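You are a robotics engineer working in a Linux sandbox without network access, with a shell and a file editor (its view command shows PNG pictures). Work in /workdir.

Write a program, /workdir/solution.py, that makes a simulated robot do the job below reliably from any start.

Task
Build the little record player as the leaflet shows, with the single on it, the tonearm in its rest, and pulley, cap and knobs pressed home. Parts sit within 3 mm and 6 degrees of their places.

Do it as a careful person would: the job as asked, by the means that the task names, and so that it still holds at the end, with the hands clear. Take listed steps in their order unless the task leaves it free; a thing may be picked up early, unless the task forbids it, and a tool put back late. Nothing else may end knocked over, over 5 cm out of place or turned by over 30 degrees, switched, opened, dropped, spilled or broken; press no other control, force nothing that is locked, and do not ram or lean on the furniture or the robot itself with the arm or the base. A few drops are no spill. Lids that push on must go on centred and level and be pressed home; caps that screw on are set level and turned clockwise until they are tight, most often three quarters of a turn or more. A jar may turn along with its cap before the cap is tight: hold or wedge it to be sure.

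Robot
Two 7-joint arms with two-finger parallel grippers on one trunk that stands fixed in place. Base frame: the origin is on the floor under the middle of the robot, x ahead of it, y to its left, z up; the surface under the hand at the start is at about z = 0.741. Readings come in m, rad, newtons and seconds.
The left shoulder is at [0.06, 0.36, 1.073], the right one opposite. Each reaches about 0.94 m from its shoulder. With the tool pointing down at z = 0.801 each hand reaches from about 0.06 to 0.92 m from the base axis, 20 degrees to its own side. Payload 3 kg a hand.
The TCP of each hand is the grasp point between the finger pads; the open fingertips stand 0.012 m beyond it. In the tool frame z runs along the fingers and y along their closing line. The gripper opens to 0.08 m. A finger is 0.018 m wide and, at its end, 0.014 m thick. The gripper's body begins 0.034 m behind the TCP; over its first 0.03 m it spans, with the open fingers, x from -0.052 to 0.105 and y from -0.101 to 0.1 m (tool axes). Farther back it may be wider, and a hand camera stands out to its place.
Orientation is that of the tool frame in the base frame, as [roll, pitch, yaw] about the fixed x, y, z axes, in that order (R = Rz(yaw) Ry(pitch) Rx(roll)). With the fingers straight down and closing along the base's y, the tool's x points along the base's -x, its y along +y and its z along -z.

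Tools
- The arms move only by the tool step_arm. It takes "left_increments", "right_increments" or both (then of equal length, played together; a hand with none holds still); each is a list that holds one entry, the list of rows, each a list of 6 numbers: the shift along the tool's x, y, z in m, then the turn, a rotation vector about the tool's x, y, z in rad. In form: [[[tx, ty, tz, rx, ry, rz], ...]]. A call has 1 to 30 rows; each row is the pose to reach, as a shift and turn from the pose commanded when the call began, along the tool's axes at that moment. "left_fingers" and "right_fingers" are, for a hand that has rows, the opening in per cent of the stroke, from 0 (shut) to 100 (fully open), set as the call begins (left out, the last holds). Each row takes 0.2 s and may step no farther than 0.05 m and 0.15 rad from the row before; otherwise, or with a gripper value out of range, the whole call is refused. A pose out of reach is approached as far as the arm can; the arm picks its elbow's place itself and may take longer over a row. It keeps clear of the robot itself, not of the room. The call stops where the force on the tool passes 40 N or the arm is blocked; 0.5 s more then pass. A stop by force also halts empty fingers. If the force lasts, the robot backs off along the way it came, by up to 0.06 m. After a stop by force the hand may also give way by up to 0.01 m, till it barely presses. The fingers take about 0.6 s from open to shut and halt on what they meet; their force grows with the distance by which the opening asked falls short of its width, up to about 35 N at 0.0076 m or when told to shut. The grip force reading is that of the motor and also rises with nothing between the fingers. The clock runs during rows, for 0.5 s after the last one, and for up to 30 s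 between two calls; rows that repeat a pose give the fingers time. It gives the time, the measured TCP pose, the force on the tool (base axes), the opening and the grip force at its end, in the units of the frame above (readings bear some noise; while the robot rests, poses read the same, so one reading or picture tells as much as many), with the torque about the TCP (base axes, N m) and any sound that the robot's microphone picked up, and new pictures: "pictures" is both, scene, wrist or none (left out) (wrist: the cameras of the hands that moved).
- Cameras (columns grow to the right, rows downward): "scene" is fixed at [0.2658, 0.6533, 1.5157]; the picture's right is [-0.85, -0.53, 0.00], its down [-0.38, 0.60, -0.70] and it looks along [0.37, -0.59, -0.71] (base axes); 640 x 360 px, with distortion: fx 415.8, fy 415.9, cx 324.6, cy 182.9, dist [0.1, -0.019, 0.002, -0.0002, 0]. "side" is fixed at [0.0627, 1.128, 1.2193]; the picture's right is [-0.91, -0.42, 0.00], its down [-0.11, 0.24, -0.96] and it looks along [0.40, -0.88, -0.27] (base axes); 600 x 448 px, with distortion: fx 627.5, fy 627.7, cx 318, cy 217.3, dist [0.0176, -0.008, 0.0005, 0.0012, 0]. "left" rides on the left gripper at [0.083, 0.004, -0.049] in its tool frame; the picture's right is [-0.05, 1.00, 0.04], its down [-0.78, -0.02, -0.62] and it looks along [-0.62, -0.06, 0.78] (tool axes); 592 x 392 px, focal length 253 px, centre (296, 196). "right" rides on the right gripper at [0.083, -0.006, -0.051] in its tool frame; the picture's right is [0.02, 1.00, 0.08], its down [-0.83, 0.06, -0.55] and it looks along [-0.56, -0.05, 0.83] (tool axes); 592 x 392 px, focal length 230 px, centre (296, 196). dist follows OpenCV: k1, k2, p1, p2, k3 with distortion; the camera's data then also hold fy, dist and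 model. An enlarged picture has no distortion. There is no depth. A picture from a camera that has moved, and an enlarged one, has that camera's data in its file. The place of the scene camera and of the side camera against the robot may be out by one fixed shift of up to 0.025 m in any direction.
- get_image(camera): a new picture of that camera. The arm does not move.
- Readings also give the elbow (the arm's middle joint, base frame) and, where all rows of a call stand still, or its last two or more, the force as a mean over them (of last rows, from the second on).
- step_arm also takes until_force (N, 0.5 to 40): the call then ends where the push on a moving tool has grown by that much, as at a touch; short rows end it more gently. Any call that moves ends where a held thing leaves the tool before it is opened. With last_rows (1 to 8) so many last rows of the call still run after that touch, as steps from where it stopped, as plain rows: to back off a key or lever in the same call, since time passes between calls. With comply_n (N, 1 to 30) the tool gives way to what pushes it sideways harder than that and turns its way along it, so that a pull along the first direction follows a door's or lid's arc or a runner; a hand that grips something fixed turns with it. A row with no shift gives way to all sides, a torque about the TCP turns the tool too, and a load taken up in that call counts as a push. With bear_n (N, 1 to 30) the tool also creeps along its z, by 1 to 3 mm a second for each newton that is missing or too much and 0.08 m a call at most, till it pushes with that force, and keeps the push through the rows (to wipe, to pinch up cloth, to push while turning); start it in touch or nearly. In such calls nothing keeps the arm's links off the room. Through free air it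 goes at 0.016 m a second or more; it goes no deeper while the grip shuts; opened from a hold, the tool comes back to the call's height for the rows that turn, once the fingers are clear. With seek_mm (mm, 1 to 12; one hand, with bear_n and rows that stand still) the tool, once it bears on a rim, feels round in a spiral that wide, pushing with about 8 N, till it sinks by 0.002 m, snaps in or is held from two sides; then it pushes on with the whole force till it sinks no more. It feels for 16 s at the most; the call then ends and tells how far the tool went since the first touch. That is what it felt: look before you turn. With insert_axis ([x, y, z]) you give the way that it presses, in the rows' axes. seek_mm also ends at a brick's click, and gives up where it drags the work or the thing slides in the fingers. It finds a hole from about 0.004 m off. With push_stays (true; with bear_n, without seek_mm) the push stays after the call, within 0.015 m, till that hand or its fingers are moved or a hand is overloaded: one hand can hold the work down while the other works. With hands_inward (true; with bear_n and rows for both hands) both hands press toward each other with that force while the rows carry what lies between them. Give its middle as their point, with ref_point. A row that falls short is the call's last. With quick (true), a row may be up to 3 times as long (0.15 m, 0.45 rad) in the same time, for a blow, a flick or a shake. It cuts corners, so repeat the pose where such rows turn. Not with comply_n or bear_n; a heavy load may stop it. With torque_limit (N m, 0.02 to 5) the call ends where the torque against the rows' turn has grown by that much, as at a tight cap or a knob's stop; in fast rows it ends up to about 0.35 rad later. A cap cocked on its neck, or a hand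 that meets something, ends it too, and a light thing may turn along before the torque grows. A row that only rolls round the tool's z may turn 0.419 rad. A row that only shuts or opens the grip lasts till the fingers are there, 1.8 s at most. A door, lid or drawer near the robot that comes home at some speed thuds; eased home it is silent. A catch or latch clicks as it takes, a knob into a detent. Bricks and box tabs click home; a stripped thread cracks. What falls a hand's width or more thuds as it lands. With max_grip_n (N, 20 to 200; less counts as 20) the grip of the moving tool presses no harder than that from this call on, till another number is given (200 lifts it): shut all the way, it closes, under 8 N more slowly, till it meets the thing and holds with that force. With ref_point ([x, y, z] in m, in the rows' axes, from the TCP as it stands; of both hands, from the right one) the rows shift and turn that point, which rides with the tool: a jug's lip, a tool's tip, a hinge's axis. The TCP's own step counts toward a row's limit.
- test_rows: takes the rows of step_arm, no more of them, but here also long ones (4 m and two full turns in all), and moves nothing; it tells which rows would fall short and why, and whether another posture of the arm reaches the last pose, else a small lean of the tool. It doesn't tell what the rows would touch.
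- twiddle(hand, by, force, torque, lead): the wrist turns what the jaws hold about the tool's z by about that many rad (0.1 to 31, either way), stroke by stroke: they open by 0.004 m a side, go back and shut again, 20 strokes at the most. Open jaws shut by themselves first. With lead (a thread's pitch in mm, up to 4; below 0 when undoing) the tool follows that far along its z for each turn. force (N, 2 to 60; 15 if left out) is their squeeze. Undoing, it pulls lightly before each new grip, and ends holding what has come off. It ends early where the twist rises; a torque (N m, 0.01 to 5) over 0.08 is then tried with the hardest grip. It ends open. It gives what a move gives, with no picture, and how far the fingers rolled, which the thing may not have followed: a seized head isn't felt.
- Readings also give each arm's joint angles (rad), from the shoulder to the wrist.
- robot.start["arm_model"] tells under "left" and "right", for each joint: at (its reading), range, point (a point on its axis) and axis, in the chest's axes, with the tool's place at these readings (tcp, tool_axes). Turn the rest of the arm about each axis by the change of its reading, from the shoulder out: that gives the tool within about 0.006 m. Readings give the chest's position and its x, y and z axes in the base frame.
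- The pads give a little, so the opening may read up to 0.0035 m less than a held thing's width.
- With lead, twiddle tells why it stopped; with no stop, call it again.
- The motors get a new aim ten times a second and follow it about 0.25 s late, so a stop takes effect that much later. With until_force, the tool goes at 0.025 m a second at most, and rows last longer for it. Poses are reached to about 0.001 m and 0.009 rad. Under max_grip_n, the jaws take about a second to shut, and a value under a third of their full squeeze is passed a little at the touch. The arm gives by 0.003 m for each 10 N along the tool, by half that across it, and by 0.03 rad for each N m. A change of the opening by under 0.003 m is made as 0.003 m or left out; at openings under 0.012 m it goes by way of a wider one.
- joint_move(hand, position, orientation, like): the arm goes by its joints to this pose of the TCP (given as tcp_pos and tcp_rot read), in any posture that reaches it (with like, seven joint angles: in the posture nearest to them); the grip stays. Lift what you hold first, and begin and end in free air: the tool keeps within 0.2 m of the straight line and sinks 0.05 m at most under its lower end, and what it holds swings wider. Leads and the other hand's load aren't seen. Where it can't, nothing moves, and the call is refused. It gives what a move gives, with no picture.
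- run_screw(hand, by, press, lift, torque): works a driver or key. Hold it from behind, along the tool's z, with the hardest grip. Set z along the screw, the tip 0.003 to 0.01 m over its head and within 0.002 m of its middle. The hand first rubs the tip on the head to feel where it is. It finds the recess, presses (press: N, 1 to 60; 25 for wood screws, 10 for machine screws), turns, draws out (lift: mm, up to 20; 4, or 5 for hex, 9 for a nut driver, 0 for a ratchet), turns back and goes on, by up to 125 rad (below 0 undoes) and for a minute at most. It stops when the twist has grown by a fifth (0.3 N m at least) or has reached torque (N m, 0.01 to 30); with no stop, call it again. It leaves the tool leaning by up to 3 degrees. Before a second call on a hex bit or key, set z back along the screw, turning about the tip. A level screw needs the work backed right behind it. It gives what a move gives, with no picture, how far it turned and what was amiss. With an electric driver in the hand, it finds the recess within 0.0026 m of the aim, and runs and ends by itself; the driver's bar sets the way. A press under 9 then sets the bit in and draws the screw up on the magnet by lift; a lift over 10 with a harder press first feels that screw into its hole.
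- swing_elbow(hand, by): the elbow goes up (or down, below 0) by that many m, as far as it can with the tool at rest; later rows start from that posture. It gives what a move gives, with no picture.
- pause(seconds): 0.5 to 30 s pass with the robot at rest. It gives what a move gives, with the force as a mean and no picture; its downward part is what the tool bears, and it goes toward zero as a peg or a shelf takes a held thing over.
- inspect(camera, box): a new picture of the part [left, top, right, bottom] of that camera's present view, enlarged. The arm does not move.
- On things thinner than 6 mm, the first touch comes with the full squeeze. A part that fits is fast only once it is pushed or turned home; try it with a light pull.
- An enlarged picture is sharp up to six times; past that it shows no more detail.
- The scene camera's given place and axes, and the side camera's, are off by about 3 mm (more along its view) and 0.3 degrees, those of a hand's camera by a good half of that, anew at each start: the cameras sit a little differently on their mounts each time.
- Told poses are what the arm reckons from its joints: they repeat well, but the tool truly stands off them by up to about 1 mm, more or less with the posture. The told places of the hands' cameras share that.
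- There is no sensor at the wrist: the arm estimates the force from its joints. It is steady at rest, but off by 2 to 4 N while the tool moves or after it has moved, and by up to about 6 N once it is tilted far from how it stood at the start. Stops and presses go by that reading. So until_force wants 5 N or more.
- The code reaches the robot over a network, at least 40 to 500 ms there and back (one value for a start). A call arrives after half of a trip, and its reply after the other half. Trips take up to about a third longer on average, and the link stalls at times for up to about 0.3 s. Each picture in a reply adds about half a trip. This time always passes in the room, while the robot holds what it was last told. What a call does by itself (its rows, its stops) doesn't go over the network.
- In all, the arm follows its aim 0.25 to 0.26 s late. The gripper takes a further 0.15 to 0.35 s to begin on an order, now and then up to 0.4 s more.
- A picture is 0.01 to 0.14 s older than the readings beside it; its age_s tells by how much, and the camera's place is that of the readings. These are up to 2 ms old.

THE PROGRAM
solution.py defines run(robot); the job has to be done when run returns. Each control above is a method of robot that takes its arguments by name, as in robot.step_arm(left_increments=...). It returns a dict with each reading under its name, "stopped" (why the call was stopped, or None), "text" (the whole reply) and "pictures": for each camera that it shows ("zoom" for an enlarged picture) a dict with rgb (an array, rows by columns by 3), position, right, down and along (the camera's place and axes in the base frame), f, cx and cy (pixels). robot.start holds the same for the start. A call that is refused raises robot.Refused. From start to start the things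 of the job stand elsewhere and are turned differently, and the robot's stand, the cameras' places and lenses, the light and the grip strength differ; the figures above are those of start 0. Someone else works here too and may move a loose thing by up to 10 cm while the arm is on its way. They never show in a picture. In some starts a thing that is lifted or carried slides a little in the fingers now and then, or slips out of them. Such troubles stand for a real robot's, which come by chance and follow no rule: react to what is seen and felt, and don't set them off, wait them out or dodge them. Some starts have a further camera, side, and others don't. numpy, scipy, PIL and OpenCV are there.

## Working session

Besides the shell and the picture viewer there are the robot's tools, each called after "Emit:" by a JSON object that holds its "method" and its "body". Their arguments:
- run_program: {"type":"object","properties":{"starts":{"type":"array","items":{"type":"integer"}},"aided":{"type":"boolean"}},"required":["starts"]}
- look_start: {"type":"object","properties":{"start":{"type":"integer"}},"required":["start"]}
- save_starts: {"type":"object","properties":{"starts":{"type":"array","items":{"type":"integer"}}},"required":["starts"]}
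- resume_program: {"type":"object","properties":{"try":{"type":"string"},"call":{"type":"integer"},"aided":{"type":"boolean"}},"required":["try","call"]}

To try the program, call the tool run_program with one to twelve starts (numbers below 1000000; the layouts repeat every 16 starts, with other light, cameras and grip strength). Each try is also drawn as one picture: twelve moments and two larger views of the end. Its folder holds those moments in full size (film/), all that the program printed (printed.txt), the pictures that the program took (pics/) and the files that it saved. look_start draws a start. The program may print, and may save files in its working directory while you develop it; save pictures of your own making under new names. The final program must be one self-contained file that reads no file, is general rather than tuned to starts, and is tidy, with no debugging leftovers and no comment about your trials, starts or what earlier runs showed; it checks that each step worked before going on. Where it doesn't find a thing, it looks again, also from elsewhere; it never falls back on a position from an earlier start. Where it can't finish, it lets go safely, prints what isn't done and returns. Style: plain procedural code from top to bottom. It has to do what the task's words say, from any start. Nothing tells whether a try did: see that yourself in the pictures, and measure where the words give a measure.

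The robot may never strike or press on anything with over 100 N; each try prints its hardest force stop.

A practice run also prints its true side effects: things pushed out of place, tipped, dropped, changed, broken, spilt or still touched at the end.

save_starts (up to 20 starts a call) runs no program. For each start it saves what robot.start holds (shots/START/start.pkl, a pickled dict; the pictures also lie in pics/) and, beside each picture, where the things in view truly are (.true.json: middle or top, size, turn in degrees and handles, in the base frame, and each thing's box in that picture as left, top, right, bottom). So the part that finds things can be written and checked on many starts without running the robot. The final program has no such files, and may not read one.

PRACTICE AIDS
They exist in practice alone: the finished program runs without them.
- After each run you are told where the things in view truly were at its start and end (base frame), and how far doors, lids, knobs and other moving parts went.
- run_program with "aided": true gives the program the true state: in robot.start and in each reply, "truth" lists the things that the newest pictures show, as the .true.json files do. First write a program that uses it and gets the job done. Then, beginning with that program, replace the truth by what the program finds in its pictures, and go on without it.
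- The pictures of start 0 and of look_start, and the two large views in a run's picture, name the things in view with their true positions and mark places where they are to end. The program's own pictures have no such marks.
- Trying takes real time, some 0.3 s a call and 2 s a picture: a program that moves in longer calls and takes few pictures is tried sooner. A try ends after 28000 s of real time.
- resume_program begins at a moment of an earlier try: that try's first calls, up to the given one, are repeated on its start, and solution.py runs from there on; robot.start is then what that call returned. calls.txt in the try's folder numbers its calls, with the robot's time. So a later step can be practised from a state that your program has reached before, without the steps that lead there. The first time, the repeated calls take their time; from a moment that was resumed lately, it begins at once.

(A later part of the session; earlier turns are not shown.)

View /tmp/m.png

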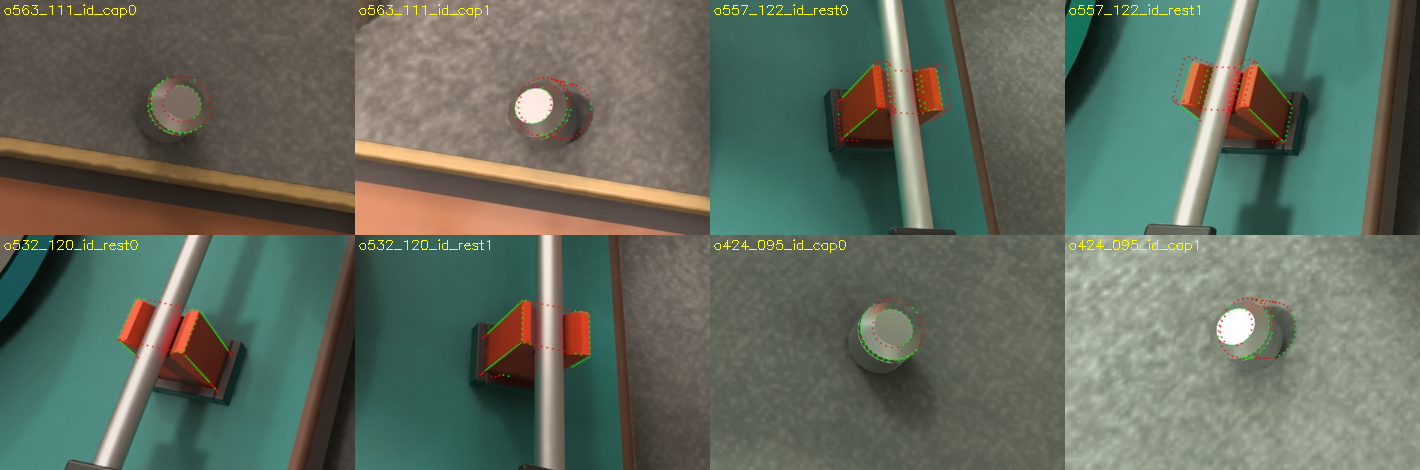

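```bash
cd /workdir && wc -l src/*.py && cat src/00*.py src/10_shapes.py src/20_map.py 2>/dev/null
```

```text
  226 src/10_shapes.py
   46 src/20_map.py
  190 src/30_vision.py
  182 src/40_arms.py
   83 src/50_camera.py
  312 src/60_find.py
  168 src/70_plan.py
  153 src/80_handle.py
   84 src/85_single.py
  112 src/90_job.py
 1556 total
"""Builds the record player in the leaflet's order.

Every part is found by laying its outline over pictures from the hand cameras. It is then gripped,
measured again in the fingers, lowered onto its pin by feel and looked at in its seat.
Outlines are in the kit's nominal millimetres; all else is in metres, with poses as 4 x 4 frames.
"""
import itertools

import cv2
import numpy as np
from scipy.optimize import least_squares
from scipy.spatial.transform import Rotation

UP = np.array([0.0, 0.0, 1.0])
SIDES = {'left': 1, 'right': -1}

# What has been measured so far in this run: readings, cameras, the kit's scale and where things are.
WORLD = {}


# ---------------------------------------------------------------- frames

def first(items):
    return items[0]


def unit(vector):
    return vector / (np.linalg.norm(vector, axis=-1, keepdims=True) + 1e-12)


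def wrapped(angle):
    return (angle + np.pi) % (2 * np.pi) - np.pi


def circling(count, span=2 * np.pi):
    return np.arange(count) * span / count


def turn(vector):
    return cv2.Rodrigues(np.array(vector, float))[0]


def yawed(angle):
    return turn(UP * angle)


def frame(place=(0, 0, 0), axes=np.eye(3)):
    pose = np.eye(4)
    pose[:3, :3], pose[:3, 3] = axes, place
    return pose


def shifted(pose, by):
    return frame(pose[:3, 3] + by, pose[:3, :3])


def placed(pose, points):
    return np.asarray(points) @ pose[:3, :3].T + pose[:3, 3]


def relative(base, pose):
    return np.linalg.solve(base, pose)


def apart(one, other):
    """Distance between two poses, seen from above."""
    return np.linalg.norm(one[:2, 3] - other[:2, 3])


def tilt(pose):
    return np.arccos(np.clip(pose[2, 2], -1, 1))


def heading(pose):
    return np.arctan2(-pose[0, 1], pose[1, 1])


def pointing(yaw, lean=0.0):
    """Tool axes with the fingers down; at yaw 0 the camera looks ahead, and a lean over 0 raises it."""
    return yawed(yaw) @ np.diag([-1.0, 1.0, -1.0]) @ turn([0, lean, 0])


# ---------------------------------------------------------------- the kit

def circle(radius, z, at=(0, 0)):
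    return [('circle', (*at, z), radius)]


def lathe(outline, bore=(), at=(0, 0)):
    """A turned body from the (radius, height) points of its outside and of its bore."""
    items = []
    for sort, points in (('cone', outline), ('hole', bore)):
        items += [('circle', (*at, z), r) for r, z in points]
        items += [(sort, (*at, z0), (*at, z1), r0, r1) for (r0, z0), (r1, z1) in zip(points, points[1:]) if z1 > z0]
    return items


def pin(at, radius, height, tip, collar=None):
    foot = [(collar[0], 0), collar, (radius, collar[1])] if collar else [(radius, 0)]
    return lathe(foot + [(radius, height - tip), (radius - tip, height)], at=at)


def polygon(points):
    return [('line', a, b) for a, b in zip(points, points[1:] + points[:1])]


def rectangle(x0, y0, x1, y1, z):
    return polygon([(x0, y0, z), (x1, y0, z), (x1, y1, z), (x0, y1, z)])


def prism(profile, y0, y1):
    near, far = ([(x, y, z) for x, z in profile] for y in (y0, y1))
    return polygon(near) + polygon(far) + [('line', a, b) for a, b in zip(near, far)]


def block(x0, y0, z0, x1, y1, z1):
    return [('box', (x0, y0, z0), (x1, y1, z1))] + prism([(x0, z0), (x1, z0), (x1, z1), (x0, z1)], y0, y1)


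def repeated(items, count):
    return [(sort, *(yawed(angle) @ p for p in points)) for angle in circling(count) for sort, *points in items]


def along(a, b, gap):
    count = int(np.clip(round(np.linalg.norm(b - a) / gap), 1, 60))
    return a + np.outer((np.arange(count) + 0.5) / count, b - a), np.tile(unit(b - a), (count, 1))


def around(count):
    return np.c_[np.cos(circling(count)), np.sin(circling(count)), np.zeros(count)]


def shape(items, gap=1.5):
    """Edge points with their tangents, the solids that hide them, and convex lumps for the height map."""
    strokes, solids, lumps = [], [], []
    for sort, *data in items:
        data = [np.asarray(d, float) for d in data]
        if sort == 'circle':
            ring = around(int(np.clip(6.3 * data[1] / gap, 8, 120)))
            strokes.append((data[0] + data[1] * ring, np.cross(UP, ring)))
        if sort == 'line':
            strokes.append(along(*data, gap))
        if sort in ('cone', 'hole', 'box'):
            solids.append((sort, *data))
        if sort == 'cone':
            ring = around(16) if data[0][2] != data[1][2] else around(16)[:, [0, 2, 1]]
            lumps.append(np.vstack([data[0] + data[2] * ring, data[1] + data[3] * ring]))
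        if sort == 'box':
            lumps.append(np.array(list(itertools.product(*zip(*data)))))
        if sort == 'lump':
            lumps.append(np.array(data))
    points, tangents = map(np.vstack, zip(*strokes))
    return {'points': points, 'tangents': tangents, 'solids': solids, 'lumps': lumps, 'gap': gap}


def leaflet(half):
    """A page that leans back from the middle of its foot, with steps under it for the height map."""
    return shape(polygon([(-half, 120, 165), (-half, 0, 0), (half, 0, 0), (half, 120, 165)])[:3]
                 + [('lump', *itertools.product((-half - 12, half + 12), (10 * k - 10, 230), [14 * k + 14])) for k in range(22)], 4)


LEAFLETS = {f'leaflet {half}': leaflet(half) for half in range(190, 260, 6)}

# The board carries the stands of the tonearm and the single.
SHAPES = {
    **LEAFLETS,
    'board': shape(rectangle(-410, -165, 410, 165, 0) + rectangle(-406, -161, 406, 161, 0)
                   + [('box', (-410, -165, -10), (410, 165, 0)), ('box', (-61, -134, 0), (-53, -106, 17))]
                   + pin((35, -120), 2.5, 21, 0.5, (9.5, 13)) + pin((290, 55), 18, 42, 2, (30, 35)), 6),
    'plinth': shape(rectangle(-140, -105, 140, 105, 0) + [('box', (-145, -110, -46), (145, 110, 0))]
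                    + circle(25, 0, (-40, 0)) + pin((-40, 0), 3.5, 39.6, 1.9) + pin((105.4, 65.5), 3, 53, 1.2)
                    + pin((31.6, 71.8), 2.5, 21, 1, (6, 8)) + pin((54.7, 75), 2, 14, 0.9, (4.7, 3))
                    + pin((52.3, -86), 3, 12.8, 1.2, (5.8, 2.2)) + pin((-120, -86), 3, 12.8, 1.2, (5.8, 2.2))
                    + block(93.1, -34.2, 0, 117.6, -15.5, 7.2) + rectangle(95.9, -31.3, 114.8, -18.3, 7.2)),
    'ring': shape(lathe([(12, -3.6), (12, 3.5), (11.6, 4)], [(3.85, -3.2), (3.85, 3), (4.85, 4)])),
    'pulley': shape(lathe([(6.45, -9.5), (7.05, -8.9), (7.05, 8.9), (6.45, 9.5)], [(3.1, -9.5), (2.1, -8.5), (2.1, 2.5)])
                    + circle(7, 2.5)),
    'idler': shape(lathe([(15, -4.6), (15, 4.4), (14.6, 5)], [(2.85, -5), (2.85, 3.8), (4.05, 5)]) + circle(10.5, 5.1)),
    'platter': shape(circle(84.6, 8) + circle(83.3, 8) + circle(76.9, 8) + circle(75.4, 8)
                     + lathe([(15.7, -8), (15.7, 8)], [(3.9, -8), (3.9, 8)])
                     + repeated(rectangle(15, -6, 75, 6, -2)[::2], 3)
                     + repeated([('lump', (15, -6, -2), (75, -6, -2), (75, 6, -2), (15, 6, -2))], 3)
                     + repeated([('lump', (75, -10, 8), (85, -11, -8), (85, 11, -8), (75, 10, 8))], 24), 3),
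    'adaptor': shape(lathe([(18.7, -6.5), (18.7, 2.5), (15.5, 6.5)], [(3.85, -6.5), (3.85, 6.5)])),
    'single': shape(lathe([(87.4, -1), (87.4, 1)], [(19.15, -1), (19.15, 1)]) + circle(45.1, 1.1), 3),
    'rest': shape(prism([(-9, -20), (9, -20), (9, 20), (6.8, 20), (4, 16), (4, 13), (-4, 13), (-4, 16), (-6.8, 20),
                         (-9, 20)], -6, 6)
                  + [('box', (-9, -6, -20), (9, 6, 13))]
                  + [('box', (x0, -6, 13), (x1, 6, z)) for x0, x1, z in
                     ((-9, -4, 16), (-9, -5.4, 18), (-9, -6.8, 20), (4, 9, 16), (5.4, 9, 18), (6.8, 9, 20))]),
    'pillar': shape(lathe([(10.55, -15), (11, -14.5), (11, 14.5), (10.55, 15)],
                          [(4.35, -15), (3.35, -14), (3.35, 14), (4.35, 15)])),
    'tonearm': shape(lathe([(9.85, -6.8), (9.85, 6.8)], [(3.3, -6.8), (3.3, 6.8)])
                     + lathe([(9.55, -3.2), (9.55, 3.2), (2.5, 3.2), (2.5, 14), (1.5, 15.1)], at=(0, 33))
                     + [('cone', (0, -127, 0), (0, -9.5, 0), 3.3, 3.3), ('cone', (0, 9.5, 0), (0, 24, 0), 3.3, 3.3)]
                     + block(-7.5, -155, -0.4, 7.5, -126.8, 3) + rectangle(7.5, -146.3, 19.5, -142.5, 3.2)[:3]),
    'cap': shape(lathe([(8, -7.7), (8, 4.9), (5, 8)], [(4.2, -7.7), (3.1, -6.8), (3.1, 2)]) + circle(8, 3)),
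    'weight': shape(lathe([(8.6, -7), (9.05, -6.5), (9.05, 6.5), (8.6, 7)], [(3.8, -7), (2.8, -6), (2.8, 6), (3.8, 7)])),
    'knob': shape(lathe([(10.9, -8), (10.9, 7), (10, 8)], [(4.2, -8), (3.1, -7), (3.1, 3)]) + circle(7.8, 8.25)),
}

# Per part: width between the fingers, low and high end of the band to grip, its foot, and the top of what it goes on.
SIZES = {
    'ring': (24, -4, 4, -4, 39.6), 'pulley': (14, -9.5, 9.5, -9.5, 14), 'idler': (30, -5, 5, -5, 21),
    'platter': (31.4, -1.5, 8, -8, 39.6), 'adaptor': (37.4, -6.5, 2.5, -6.5, 39.6), 'single': (0, -1, 1, -1, 39.6),
    'rest': (12, -20, 13, -20, 8), 'pillar': (22, -15, 15, -15, 53), 'tonearm': (19.5, -6.8, 6.8, -6.8, 53),
    'cap': (16, -8, 5, -8, 53), 'weight': (18, -7, 7, -7, 52), 'knob': (22, -8, 7, -8, 12.8),
    'rod': (6.6, -9, 0, -3.3, 53),
}

# The leaflet's order, with each part's middle in the plinth's frame.
STEPS = [('ring', (-40, 0, 4)), ('pulley', (54.7, 75, 12.8)), ('idler', (31.6, 71.8, 13.5)), ('platter', (-40, 0, 16)),
         ('adaptor', (-40, 0, 30.5)), ('single', (-40, 0, 25)), ('rest', (105.4, -24.8, 20)), ('pillar', (105.4, 65.5, 15)),
         ('tonearm', (105.4, 65.5, 37)), ('cap', (105.4, 65.5, 52.3)), ('weight', (105.4, 98.7, 46.5)),
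         ('knob', (-120, -86, 10.2)), ('knob', (52.3, -86, 10.2))]
PRESSED = ('pulley', 'cap', 'knob')
EITHER_WAY_UP = ('ring', 'pillar', 'weight')

# Small parts' colours against the grey felt: ranges of log brightness, log red to green and log green to blue.
COLOURS = {
    'ring': [(0.1, 1.5), (-0.2, 0.2), (-0.15, 0.2)], 'pulley': [(-0.3, 1.0), (-0.05, 0.45), (0.3, 1.3)],
    'idler': [(-1.5, 0.1), (-0.2, 0.2), (-0.2, 0.2)], 'adaptor': [(0.1, 1.3), (-0.05, 0.5), (0.45, 2.0)],
    'rest': [(-0.6, 0.7), (0.6, 2.0), (-0.3, 1.2)], 'pillar': [(-2.0, -0.25), (-0.2, 0.25), (-0.2, 0.3)],
    'cap': [(-0.6, 0.7), (-0.4, 0.25), (-0.2, 0.2)], 'weight': [(-0.3, 1.2), (-0.05, 0.5), (0.15, 1.5)],
    'knob': [(0.0, 1.3), (-0.1, 0.3), (0.1, 0.9)],
}


# ---------------------------------------------------------------- height map

MAP_CORNER, MAP_CELL, MAP_SIZE = np.array([0.0, -0.9]), 0.0015, (800, 1200)


def cells(points):
    index = np.rint((points[..., :2] - MAP_CORNER) / MAP_CELL).astype(np.int32)
    return np.clip(index, 0, np.array(MAP_SIZE, np.int32) - 1)


def height_at(heights, points):
    index = cells(points)
    return heights[index[..., 0], index[..., 1]]


def lumps(kind, pose):
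    return [placed(pose, WORLD['scale'] * lump) for lump in SHAPES[kind]['lumps']]


def height_map(*left_out):
    """The top of whatever is known to stand at each spot of the table."""
    heights = np.full(MAP_SIZE, WORLD['table'], np.float32)
    standing = [thing for thing in WORLD['things'] if all(thing is not other for other in left_out)]
    for lump in sorted((lump for t in standing for lump in lumps(t['kind'], t['pose'])), key=lambda p: p[:, 2].max()):
        cv2.fillConvexPoly(heights, cv2.convexHull(cells(lump)[:, ::-1].copy()), float(lump[:, 2].max()))
    return heights


def widened(heights, margin):
    size = 2 * round(margin / MAP_CELL) + 1
    return cv2.dilate(heights, cv2.getStructuringElement(cv2.MORPH_ELLIPSE, (size, size)))


def sunk(heights, points):
    """How far the deepest of these points lies under the map; below 0 they are all clear of it."""
    return (height_at(heights, points) - points[..., 2]).max()


def the(kind):
    return next(thing for thing in WORLD['things'] if thing['kind'] == kind)


def extent(thing):
    return placed(thing['pose'], WORLD['scale'] * SHAPES[thing['kind']]['points'])
```

```bash
cd /workdir && cat src/30_vision.py src/40_arms.py
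```

```text
# ---------------------------------------------------------------- outlines in pictures

RAY_STEPS = np.array([0.4, 0.9, 1.6, 2.6, 4, 6, 8.5, 11.5, 15, 19, 24, 30, 38, 48, 60])


def within(solids, points):
    solid, hollow = np.zeros((2,) + points.shape[:-1], bool)
    for sort, a, b, *radii in solids:
        if sort == 'box':
            solid |= ((points > a + 0.06) & (points < b - 0.06)).all(-1)
            continue
        length = np.linalg.norm(b - a)
        height = (points - a) @ ((b - a) / length)
        out = np.sqrt(np.maximum(((points - a) ** 2).sum(-1) - height ** 2, 0))
        out -= radii[0] + (radii[1] - radii[0]) * height / length
        if sort == 'cone':
            solid |= (height > 0) & (height < length) & (out < -0.06)
        else:
            hollow |= (height > -0.01) & (height < length + 0.01) & (out < 0.06)
    return solid & ~hollow


def outline(kind, pose, eye):
    """Edge and silhouette points of a thing that it does not hide itself, with their tangents, in its own frame."""
    model = SHAPES[kind]
    eye = (eye - pose[:3, 3]) @ pose[:3, :3] / WORLD['scale']
    strokes = [(model['points'], model['tangents'])]
    for sort, a, b, *radii in model['solids']:
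        length = np.linalg.norm(b - a)
        if sort != 'cone' or length < 1.4:
            continue
        axis = (b - a) / length
        height = (eye - a) @ axis
        out = eye - a - height * axis
        cosine = (radii[0] + (radii[1] - radii[0]) * height / length) / (np.linalg.norm(out) + 1e-9)
        if abs(cosine) < 0.9:
            for way in (turn(axis * side * np.arccos(cosine)) @ unit(out) for side in (-1, 1)):
                strokes.append(along(a + radii[0] * way, b + radii[1] * way, model['gap']))
    points, tangents = map(np.vstack, zip(*strokes))
    rays = unit(eye - points)
    seen = ~within(model['solids'], points[:, None] + rays[:, None] * RAY_STEPS[:, None]).any(1)
    seen &= np.abs((rays * tangents).sum(1)) < 0.97
    return WORLD['scale'] * points[seen], tangents[seen]


def project(view, points):
    local = (points - view['pose'][:3, 3]) @ view['pose'][:3, :3]
    return view['centre'] + view['f'] * local[..., :2] / np.maximum(local[..., 2:], 0.005)


def sample(image, spots):
    rows = spots.reshape(-1, spots.shape[-2], 2).astype(np.float32)
    values = cv2.remap(image, rows, None, cv2.INTER_LINEAR, borderMode=cv2.BORDER_REPLICATE)
    return values.reshape(spots.shape[:-1] + image.shape[2:])


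def blurred(view, sigma):
    """The picture with its dark tones spread, so that edges in shadow count as well."""
    sigma = round(float(sigma), 1)
    if sigma not in view['blurs']:
        view['blurs'][sigma] = cv2.GaussianBlur(20 * cv2.sqrt(view['rgb'] + np.float32(12)), (0, 0), sigma)
    return view['blurs'][sigma]


def hidden(eye, points, heights):
    rays, blocked = unit(eye - points), False
    for step in RAY_STEPS[4:] / 1000:
        ahead = points + step * rays
        blocked = blocked | (height_at(heights, ahead) > ahead[..., 2] + 0.001)
    return blocked


def in_sight(view, points, heights):
    """Which points are in the picture, and neither behind the fingers nor behind a thing of the height map."""
    seen = sample(view['open'], project(view, points)) > 250
    return seen if heights is None else seen & ~hidden(view['pose'][:3, 3], points, heights)


def drawn(view, kind, pose, heights):
    """A thing's visible outline: the points in its frame, and their spots and normals in the picture."""
    points, tangents = outline(kind, pose, view['pose'][:3, 3])
    seen = in_sight(view, placed(pose, points), heights)
    spots = project(view, placed(pose, points[seen]))
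    ways = unit(project(view, placed(pose, points[seen] + 1e-4 * tangents[seen])) - spots)
    return points[seen], spots, ways[:, ::-1] * [-1, 1], seen.mean()


def edge_field(image):
    """Each pixel's edge direction as a doubled angle, with a length from 0 (plain) to 1 (a clear edge)."""
    dx, dy = (cv2.Scharr(image, cv2.CV_32F, *order, scale=1 / 32) for order in ((1, 0), (0, 1)))
    xx, xy, yy = (np.einsum('ijk,ijk->ij', a, b) for a, b in ((dx, dx), (dx, dy), (dy, dy)))
    grain = np.float32(2 + 4 * np.percentile((xx + yy)[::4, ::4], 40))
    return np.dstack([xx - yy, 2 * xy]) / (0.85 * (xx + yy) + 0.3 * cv2.GaussianBlur(xx + yy, (0, 0), 2.5) + grain)[..., None]


def agreement(kind, pose, views, heights=None):
    """How well the pictures show this outline, from about 0 (by chance) to 1."""
    total, weight = 0.0, 0.0
    for view in views:
        _, spots, normals, share = drawn(view, kind, pose, heights)
        if len(spots) > 3:
            doubled = np.c_[normals[:, 0] ** 2 - normals[:, 1] ** 2, 2 * normals[:, 0] * normals[:, 1]]
            total += share * (sample(view['edges'], spots) * doubled).sum(1).mean()
            weight += share
    return total / max(weight, 0.03 if kind in ('board', 'plinth') else 0.2 * len(views))


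def nearest_edges(view, spots, normals, width):
    """For each spot, the clearest edge within width pixels along its normal, and how clear that is."""
    step = max(0.5, width / 12)
    sigma = max(0.8, 1.2 * step)
    offsets = np.arange(-np.ceil(width / step) - 2, np.ceil(width / step) + 2.1) * step
    beside = np.array([-1.8, 0, 1.8])[:, None, None] * sigma * (normals[:, ::-1] * [1, -1])[:, None, None]
    profile = sample(blurred(view, sigma), spots[:, None, None] + offsets[:, None] * normals[:, None, None] + beside)
    profile = profile.mean(1)
    slope = np.linalg.norm(profile[:, 2:] - profile[:, :-2], axis=2) / (2 * step) * np.hypot(sigma, 0.7)
    before, here, after = slope[:, :-2], slope[:, 1:-1], slope[:, 2:]
    clear = here ** 2 / (here ** 2 + 25) * np.sqrt(here / (here.max(1, keepdims=True) + 1e-6))
    clear *= (here >= before) & (here > after)
    best = np.arange(len(spots)), (clear * np.exp(-1.5 * (offsets[2:-2] / width) ** 2)).argmax(1)
    fraction = np.clip(0.5 * (after - before)[best] / np.maximum((2 * here - before - after)[best], 1e-6), -1, 1)
    return spots + (offsets[2:-2][best[1]] + step * fraction)[:, None] * normals, clear[best]


def fit(kind, pose, views, reach, play, heights=None):
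    """Moves an outline onto the pictures' edges from up to reach away.

    play tells how far the pose may be off: three shifts and three turns, in the base's axes.
    """
    change, stiffness = np.zeros(6), np.diag(np.maximum(play, 1e-6) ** -2.0)
    fitted = pose
    for span in np.geomspace(reach, 0.0006, 4 + int(reach > 0.0025) + 2 * int(reach > 0.006)):
        slopes, errors, weights = [], [], []
        for view in views:
            points, spots, normals, _ = drawn(view, kind, fitted, heights)
            if len(points) < 4:
                continue
            points = placed(fitted, points)
            width = max(span * view['f'] / np.median((points - view['pose'][:3, 3]) @ view['pose'][:3, 2]), 2.0)
            found, clear = nearest_edges(view, spots, normals, width)
            motions = list(np.eye(3)) + [np.cross(axis, points - fitted[:3, 3]) for axis in np.eye(3)]
            moved = np.stack([project(view, points + 1e-6 * motion) - spots for motion in motions], 1) / 1e-6
            slopes.append((moved * normals[:, None]).sum(2) / (0.3 * width))
            errors.append(((spots - found) * normals).sum(1) / (0.3 * width))
            weights.append(0.2 * clear)
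        if not slopes:
            break
        slopes, errors, weights, step = np.vstack(slopes), np.concatenate(errors), np.concatenate(weights), np.zeros(6)
        for power in (1, 1, 2, 2, 2, 2):
            trust = weights / (1 + (errors + slopes @ step) ** 2) ** power
            step = -np.linalg.solve(slopes.T * trust @ slopes + stiffness, slopes.T @ (trust * errors) + stiffness @ change)
        change += step
        fitted = frame(pose[:3, 3] + change[:3], turn(change[3:]) @ pose[:3, :3])
    return fitted


def best_fit(kind, poses, views, reach, play, heights=None):
    """The best of the fits from several poses, as (agreement, pose)."""
    poses = [fit(kind, pose, views, reach, play, heights) for pose in poses]
    return max(((agreement(kind, pose, views, heights), pose) for pose in poses), key=first)


def sweep(view, guesses, half, cell, heights=None):
    """Slides outlines, given as (kind, pose) over one spot, up to half to each side of it.

    Returns for each a map of its agreement by shift in x and y, and a map of the share of it that is in sight.
    """
    eye, centre = view['pose'][:3, 3], guesses[0][1][:3, 3]
    stencils = []
    for kind, pose in guesses:
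        points, tangents = outline(kind, pose, eye)
        ends = placed(pose, np.stack([points, points + 1e-4 * tangents])) - eye
        ends = ((eye + ends * (centre[2] - eye[2]) / ends[..., 2:] - centre) / cell)[..., :2]
        stencils.append((np.rint(ends[0]).astype(int), unit(ends[1] - ends[0])))
    margin = max(np.abs(spots).max() for spots, _ in stencils)
    steps = cell * np.arange(-round(half / cell) - margin, round(half / cell) + margin + 1)
    grid = centre + np.dstack(np.meshgrid(steps, steps, [0.0], indexing='ij'))
    sigma = max(0.7, 0.8 * cell * view['f'] / np.linalg.norm(centre - eye))
    seen = in_sight(view, grid, heights).astype(np.float32)
    field = edge_field(sample(blurred(view, sigma), project(view, grid))) * seen[..., None]
    maps = []
    for spots, ways in stencils:
        stencil = np.zeros((2 * margin + 1, 2 * margin + 1, 3), np.float32)
        values = np.c_[ways[:, 0] ** 2 - ways[:, 1] ** 2, -2 * ways[:, 0] * ways[:, 1], np.ones(len(ways))]
        np.add.at(stencil, tuple((spots + margin).T), values / len(ways))
        maps.append((cv2.matchTemplate(field, stencil[..., :2].copy(), cv2.TM_CCORR),
                     cv2.matchTemplate(seen, stencil[..., 2].copy(), cv2.TM_CCORR)))
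    return np.array(maps).swapaxes(0, 1)


# ---------------------------------------------------------------- arms

def lattice(xs, ys, zs):
    return np.array(list(itertools.product(xs, ys, zs)), float)


# Sections of a finger in the tool's frame (mm): z, half width, and inner and outer face from the pad's face.
FINGER = np.array([(-35, 10.5, 10, 26), (-24, 10.5, 10, 26), (-7.5, 9, 8, 14.5), (-6.5, 9, 0, 14.5), (8, 9, 0, 14.5),
                   (12, 6, 0, 14.5)])

# The rest of the hand, a little enlarged: its body, the box behind it, the camera and the wrist.
HAND = np.vstack([lattice(range(-21, 22, 7), range(-105, 106, 7), [-31]), lattice([-33, 33], range(-105, 106, 7), [-50]),
                  lattice(range(-55, -26, 7), range(-21, 22, 7), [-40]), lattice([78, 85, 92], range(-35, 36, 7), [-41]),
                  lattice([108], range(-35, 36, 7), [-62]), 130 * around(36) - 165 * UP,
                  150 * around(36) - 205 * UP]) / 1000


def finger_points(width, levels, across):
    sections = np.stack([np.interp(levels, FINGER[:, 0], column) for column in FINGER.T], 1)
    one = np.vstack([lattice(np.linspace(-half, half, across), 500 * width + np.linspace(inner, outer, across), [z])
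                     for z, half, inner, outer in sections]) / 1000
    return one, one * [1, -1, 1]


def hand_points(width):
    return np.vstack([*finger_points(width, [12, 10, 8, 3, -2, -7, -12, -18, -24], 4), HAND])


def tool(hand):
    now = WORLD['now']
    return frame(now[f'{hand}_tcp_pos'], Rotation.from_euler('xyz', now[f'{hand}_tcp_rot']).as_matrix())


def opening(hand):
    return WORLD['now'][f'{hand}_gripper_width']


def empty(hand):
    return opening(hand) < 0.002


def difference(start, end):
    """The shift and turn from one pose to another, along the first one's axes."""
    change = relative(start, end)
    return np.r_[change[:3, 3], Rotation.from_matrix(change[:3, :3]).as_rotvec()]


def near(one, other, shift, angle):
    change = difference(one, other)
    return np.linalg.norm(change[:3]) < shift and np.linalg.norm(change[3:]) < angle


def blend(start, end, share):
    change = share * difference(start, end)
    return start @ frame(change[:3], turn(change[3:]))


def bearing(hand, place):
    return np.arctan2(*(place - WORLD['shoulder'][hand])[1::-1])


def spare_reach(hand, pose):
    """How far a tool pose is from the ends of the arm's stretch and of the wrist's bend and roll."""
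    arm = pose[:3, 3] - 0.207 * pose[:3, 2] - WORLD['shoulder'][hand]
    x, y, _ = arm @ pose[:3, :3]
    wrist = arm - 0.088 * pose[:3, :3] @ unit(np.array([x, y, 0]))
    span, outward = np.linalg.norm(wrist), unit(wrist * [1, 1, 0])
    forearm = np.arccos(np.clip((span ** 2 + 0.0476) / (0.786 * span), -1, 1)) + 0.21 - np.arcsin(wrist[2] / span)
    bend = np.arctan2(-pose[2, 2], pose[:3, 2] @ outward) - forearm
    sideways = abs(np.cross(outward, pose[:3, 2])[2])
    roll = abs(wrapped(np.arctan2(-y, -x) + SIDES[hand] * np.pi / 4)) + np.arctan2(sideways, 0.6 + max(bend, 0))
    return min(0.719 - span, span - 0.22, 0.1 * (2.8 - roll), 0.1 * (bend + 0.45))


def strain(hand, *poses):
    """A cost that is 0 well within reach and prohibitive beyond it, or where this hand has fallen short before."""
    spare = min(spare_reach(hand, pose) for pose in poses)
    missed = any(who == hand and apart(pose, miss) < 0.04 and near(pose, miss, 0.08, 0.3)
                 for who, miss in WORLD['misses'] for pose in poses)
    return 100 * (spare < 0.003 or missed) + 40 * max(0.04 - spare, 0)


def aim(hand):
    """The pose that a hand was last told to take; its joints stick a little short of it."""
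    return WORLD['aim'][hand]


def follow(robot, paths, step=0.04, width=None, **options):
    """Takes hands along paths of equally many poses; tells whether they got to the end unhindered."""
    rows = {hand: [aim(hand)] for hand in paths}
    for poses in zip(*paths.values()):
        changes = np.array([difference(row[-1], pose) for row, pose in zip(rows.values(), poses)])
        count = 1 + int((np.linalg.norm(changes.reshape(-1, 2, 3), axis=2) / [step, 0.125]).max())
        for row, pose in zip(rows.values(), poses):
            row += [blend(row[-1], pose, (k + 1) / count) for k in range(count)]
    for done in range(1, min(map(len, rows.values())), 28):
        part = {hand: row[done:done + 28] for hand, row in rows.items()}
        for hand, poses in part.items():
            options[f'{hand}_increments'] = [[difference(aim(hand), pose).round(6).tolist() for pose in poses]]
            if width is not None:
                options[f'{hand}_fingers'] = float(min(width / 0.0008, 100))
        WORLD['now'] = robot.step_arm(**options)
        WORLD['snapped'] |= 'heard: snap' in WORLD['now']['text']
        dev_reply(part)  #D
        free = not WORLD['now']['stopped'] and all(near(tool(hand), part[hand][-1], 0.008, 0.022) for hand in paths)
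        for hand, poses in part.items():
            WORLD['aim'][hand] = blend(poses[-1], tool(hand), 0.15 if free and 'bear_n' not in options else 1)
        if not free:
            return False
    return True


def set_fingers(robot, hand, width):
    follow(robot, {hand: [aim(hand)] * 2}, width=width, max_grip_n=30)


def parked(hand):
    place = WORLD['shoulder'][hand] + yawed(0.5 * SIDES[hand]) @ [0.42, 0, 0.02]
    return frame(place, pointing(0.5 * SIDES[hand]))


def route(hand, goal):
    """A way round the shoulder, as low as the things on the table allow, that keeps the wrist within its roll."""
    start, shoulder, held = aim(hand), WORLD['shoulder'][hand], WORLD['held']
    ends, leans = [], []
    for pose in (start, goal):
        middle = bearing(hand, pose[:3, 3]) - SIDES[hand] * np.pi / 4
        yaw = middle + wrapped(heading(pose) - middle)
        ends.append((np.linalg.norm(pose[:2, 3] - shoulder[:2]), bearing(hand, pose[:3, 3]), pose[2, 3], yaw))
        leans.append(frame(axes=yawed(-yaw) @ pose[:3, :3]))
    count = 4 + 3 * int(max(apart(start, goal) / 0.03, abs(ends[1][3] - ends[0][3]) / 0.11))
    poses = [frame(shoulder + yawed(angle) @ [out, 0, z - shoulder[2]], yawed(yaw)) @ blend(*leans, k / (count - 1))
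             for k, (out, angle, z, yaw) in enumerate(np.linspace(*ends, count))]
    points = [hand_points(opening(hand))] + (lumps(held['kind'], held['grip']) if held else [])
    heights = np.maximum(widened(height_map(held), 0.015), WORLD['table'] + 0.04)
    lifts = np.array([max(sunk(heights, placed(pose, np.vstack(points))) + 0.014, 0) for pose in poses])
    ramps = 0.012 * np.maximum(np.abs(np.subtract.outer(range(count), range(count))) - 3, 0)
    return [shifted(pose, UP * lift) for pose, lift in zip(poses, (lifts - ramps).max(1))][::3] + [goal]


def tangled(hand):
    """Whether an arm's elbow has wandered far round, where its joints run out of room."""
    angles = WORLD['now'][f'{hand}_joint angles']
    return max(abs(angles[0]) - 0.7, abs(angles[2])) > 1.1


def untangle(robot, hand):
    """Parks an arm in the posture that it began in."""
    log('UNTANGLE', hand, WORLD['now'][hand + '_joint angles'])  #D
    goal = parked(hand)
    follow(robot, {hand: [shifted(aim(hand), max((goal - aim(hand))[2, 3], 0) * UP)]})
    follow(robot, {hand: route(hand, goal)})
    if tool(hand)[2, 3] < goal[2, 3] - 0.08:
        return
    try:
        WORLD['now'] = robot.joint_move(hand=hand, position=goal[:3, 3].tolist(),
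                                        orientation=Rotation.from_matrix(goal[:3, :3]).as_euler('xyz').tolist(),
                                        like=[float(angle) for angle in robot.start[f'{hand}_joint angles']])
    except robot.Refused:
        log('REFUSED')  #D
        return
    log('untangled', WORLD['now'][hand + '_joint angles'], tool(hand))  #D
    WORLD['aim'][hand] = tool(hand)


def travel(robot, hand, goal, alone=True):
    """Takes a hand to a pose in free air, with the other one out of its way; tells whether it got there."""
    for other in SIDES:
        if alone and other != hand and not near(tool(other), parked(other), 0.05, 3.2):
            travel(robot, other, parked(other), False)
    for again in (False, True):
        if again or tangled(hand):
            untangle(robot, hand)
        if follow(robot, {hand: route(hand, goal)}) and near(tool(hand), goal, 0.005, 0.022):
            return True
        if WORLD['held'] and empty(hand):
            return False
        log('MISS', hand, 'goal', goal, 'at', tool(hand), 'spare', spare_reach(hand, goal), WORLD['now'][hand + '_joint angles'])  #D
    WORLD['misses'].append((hand, goal))
    return False
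```

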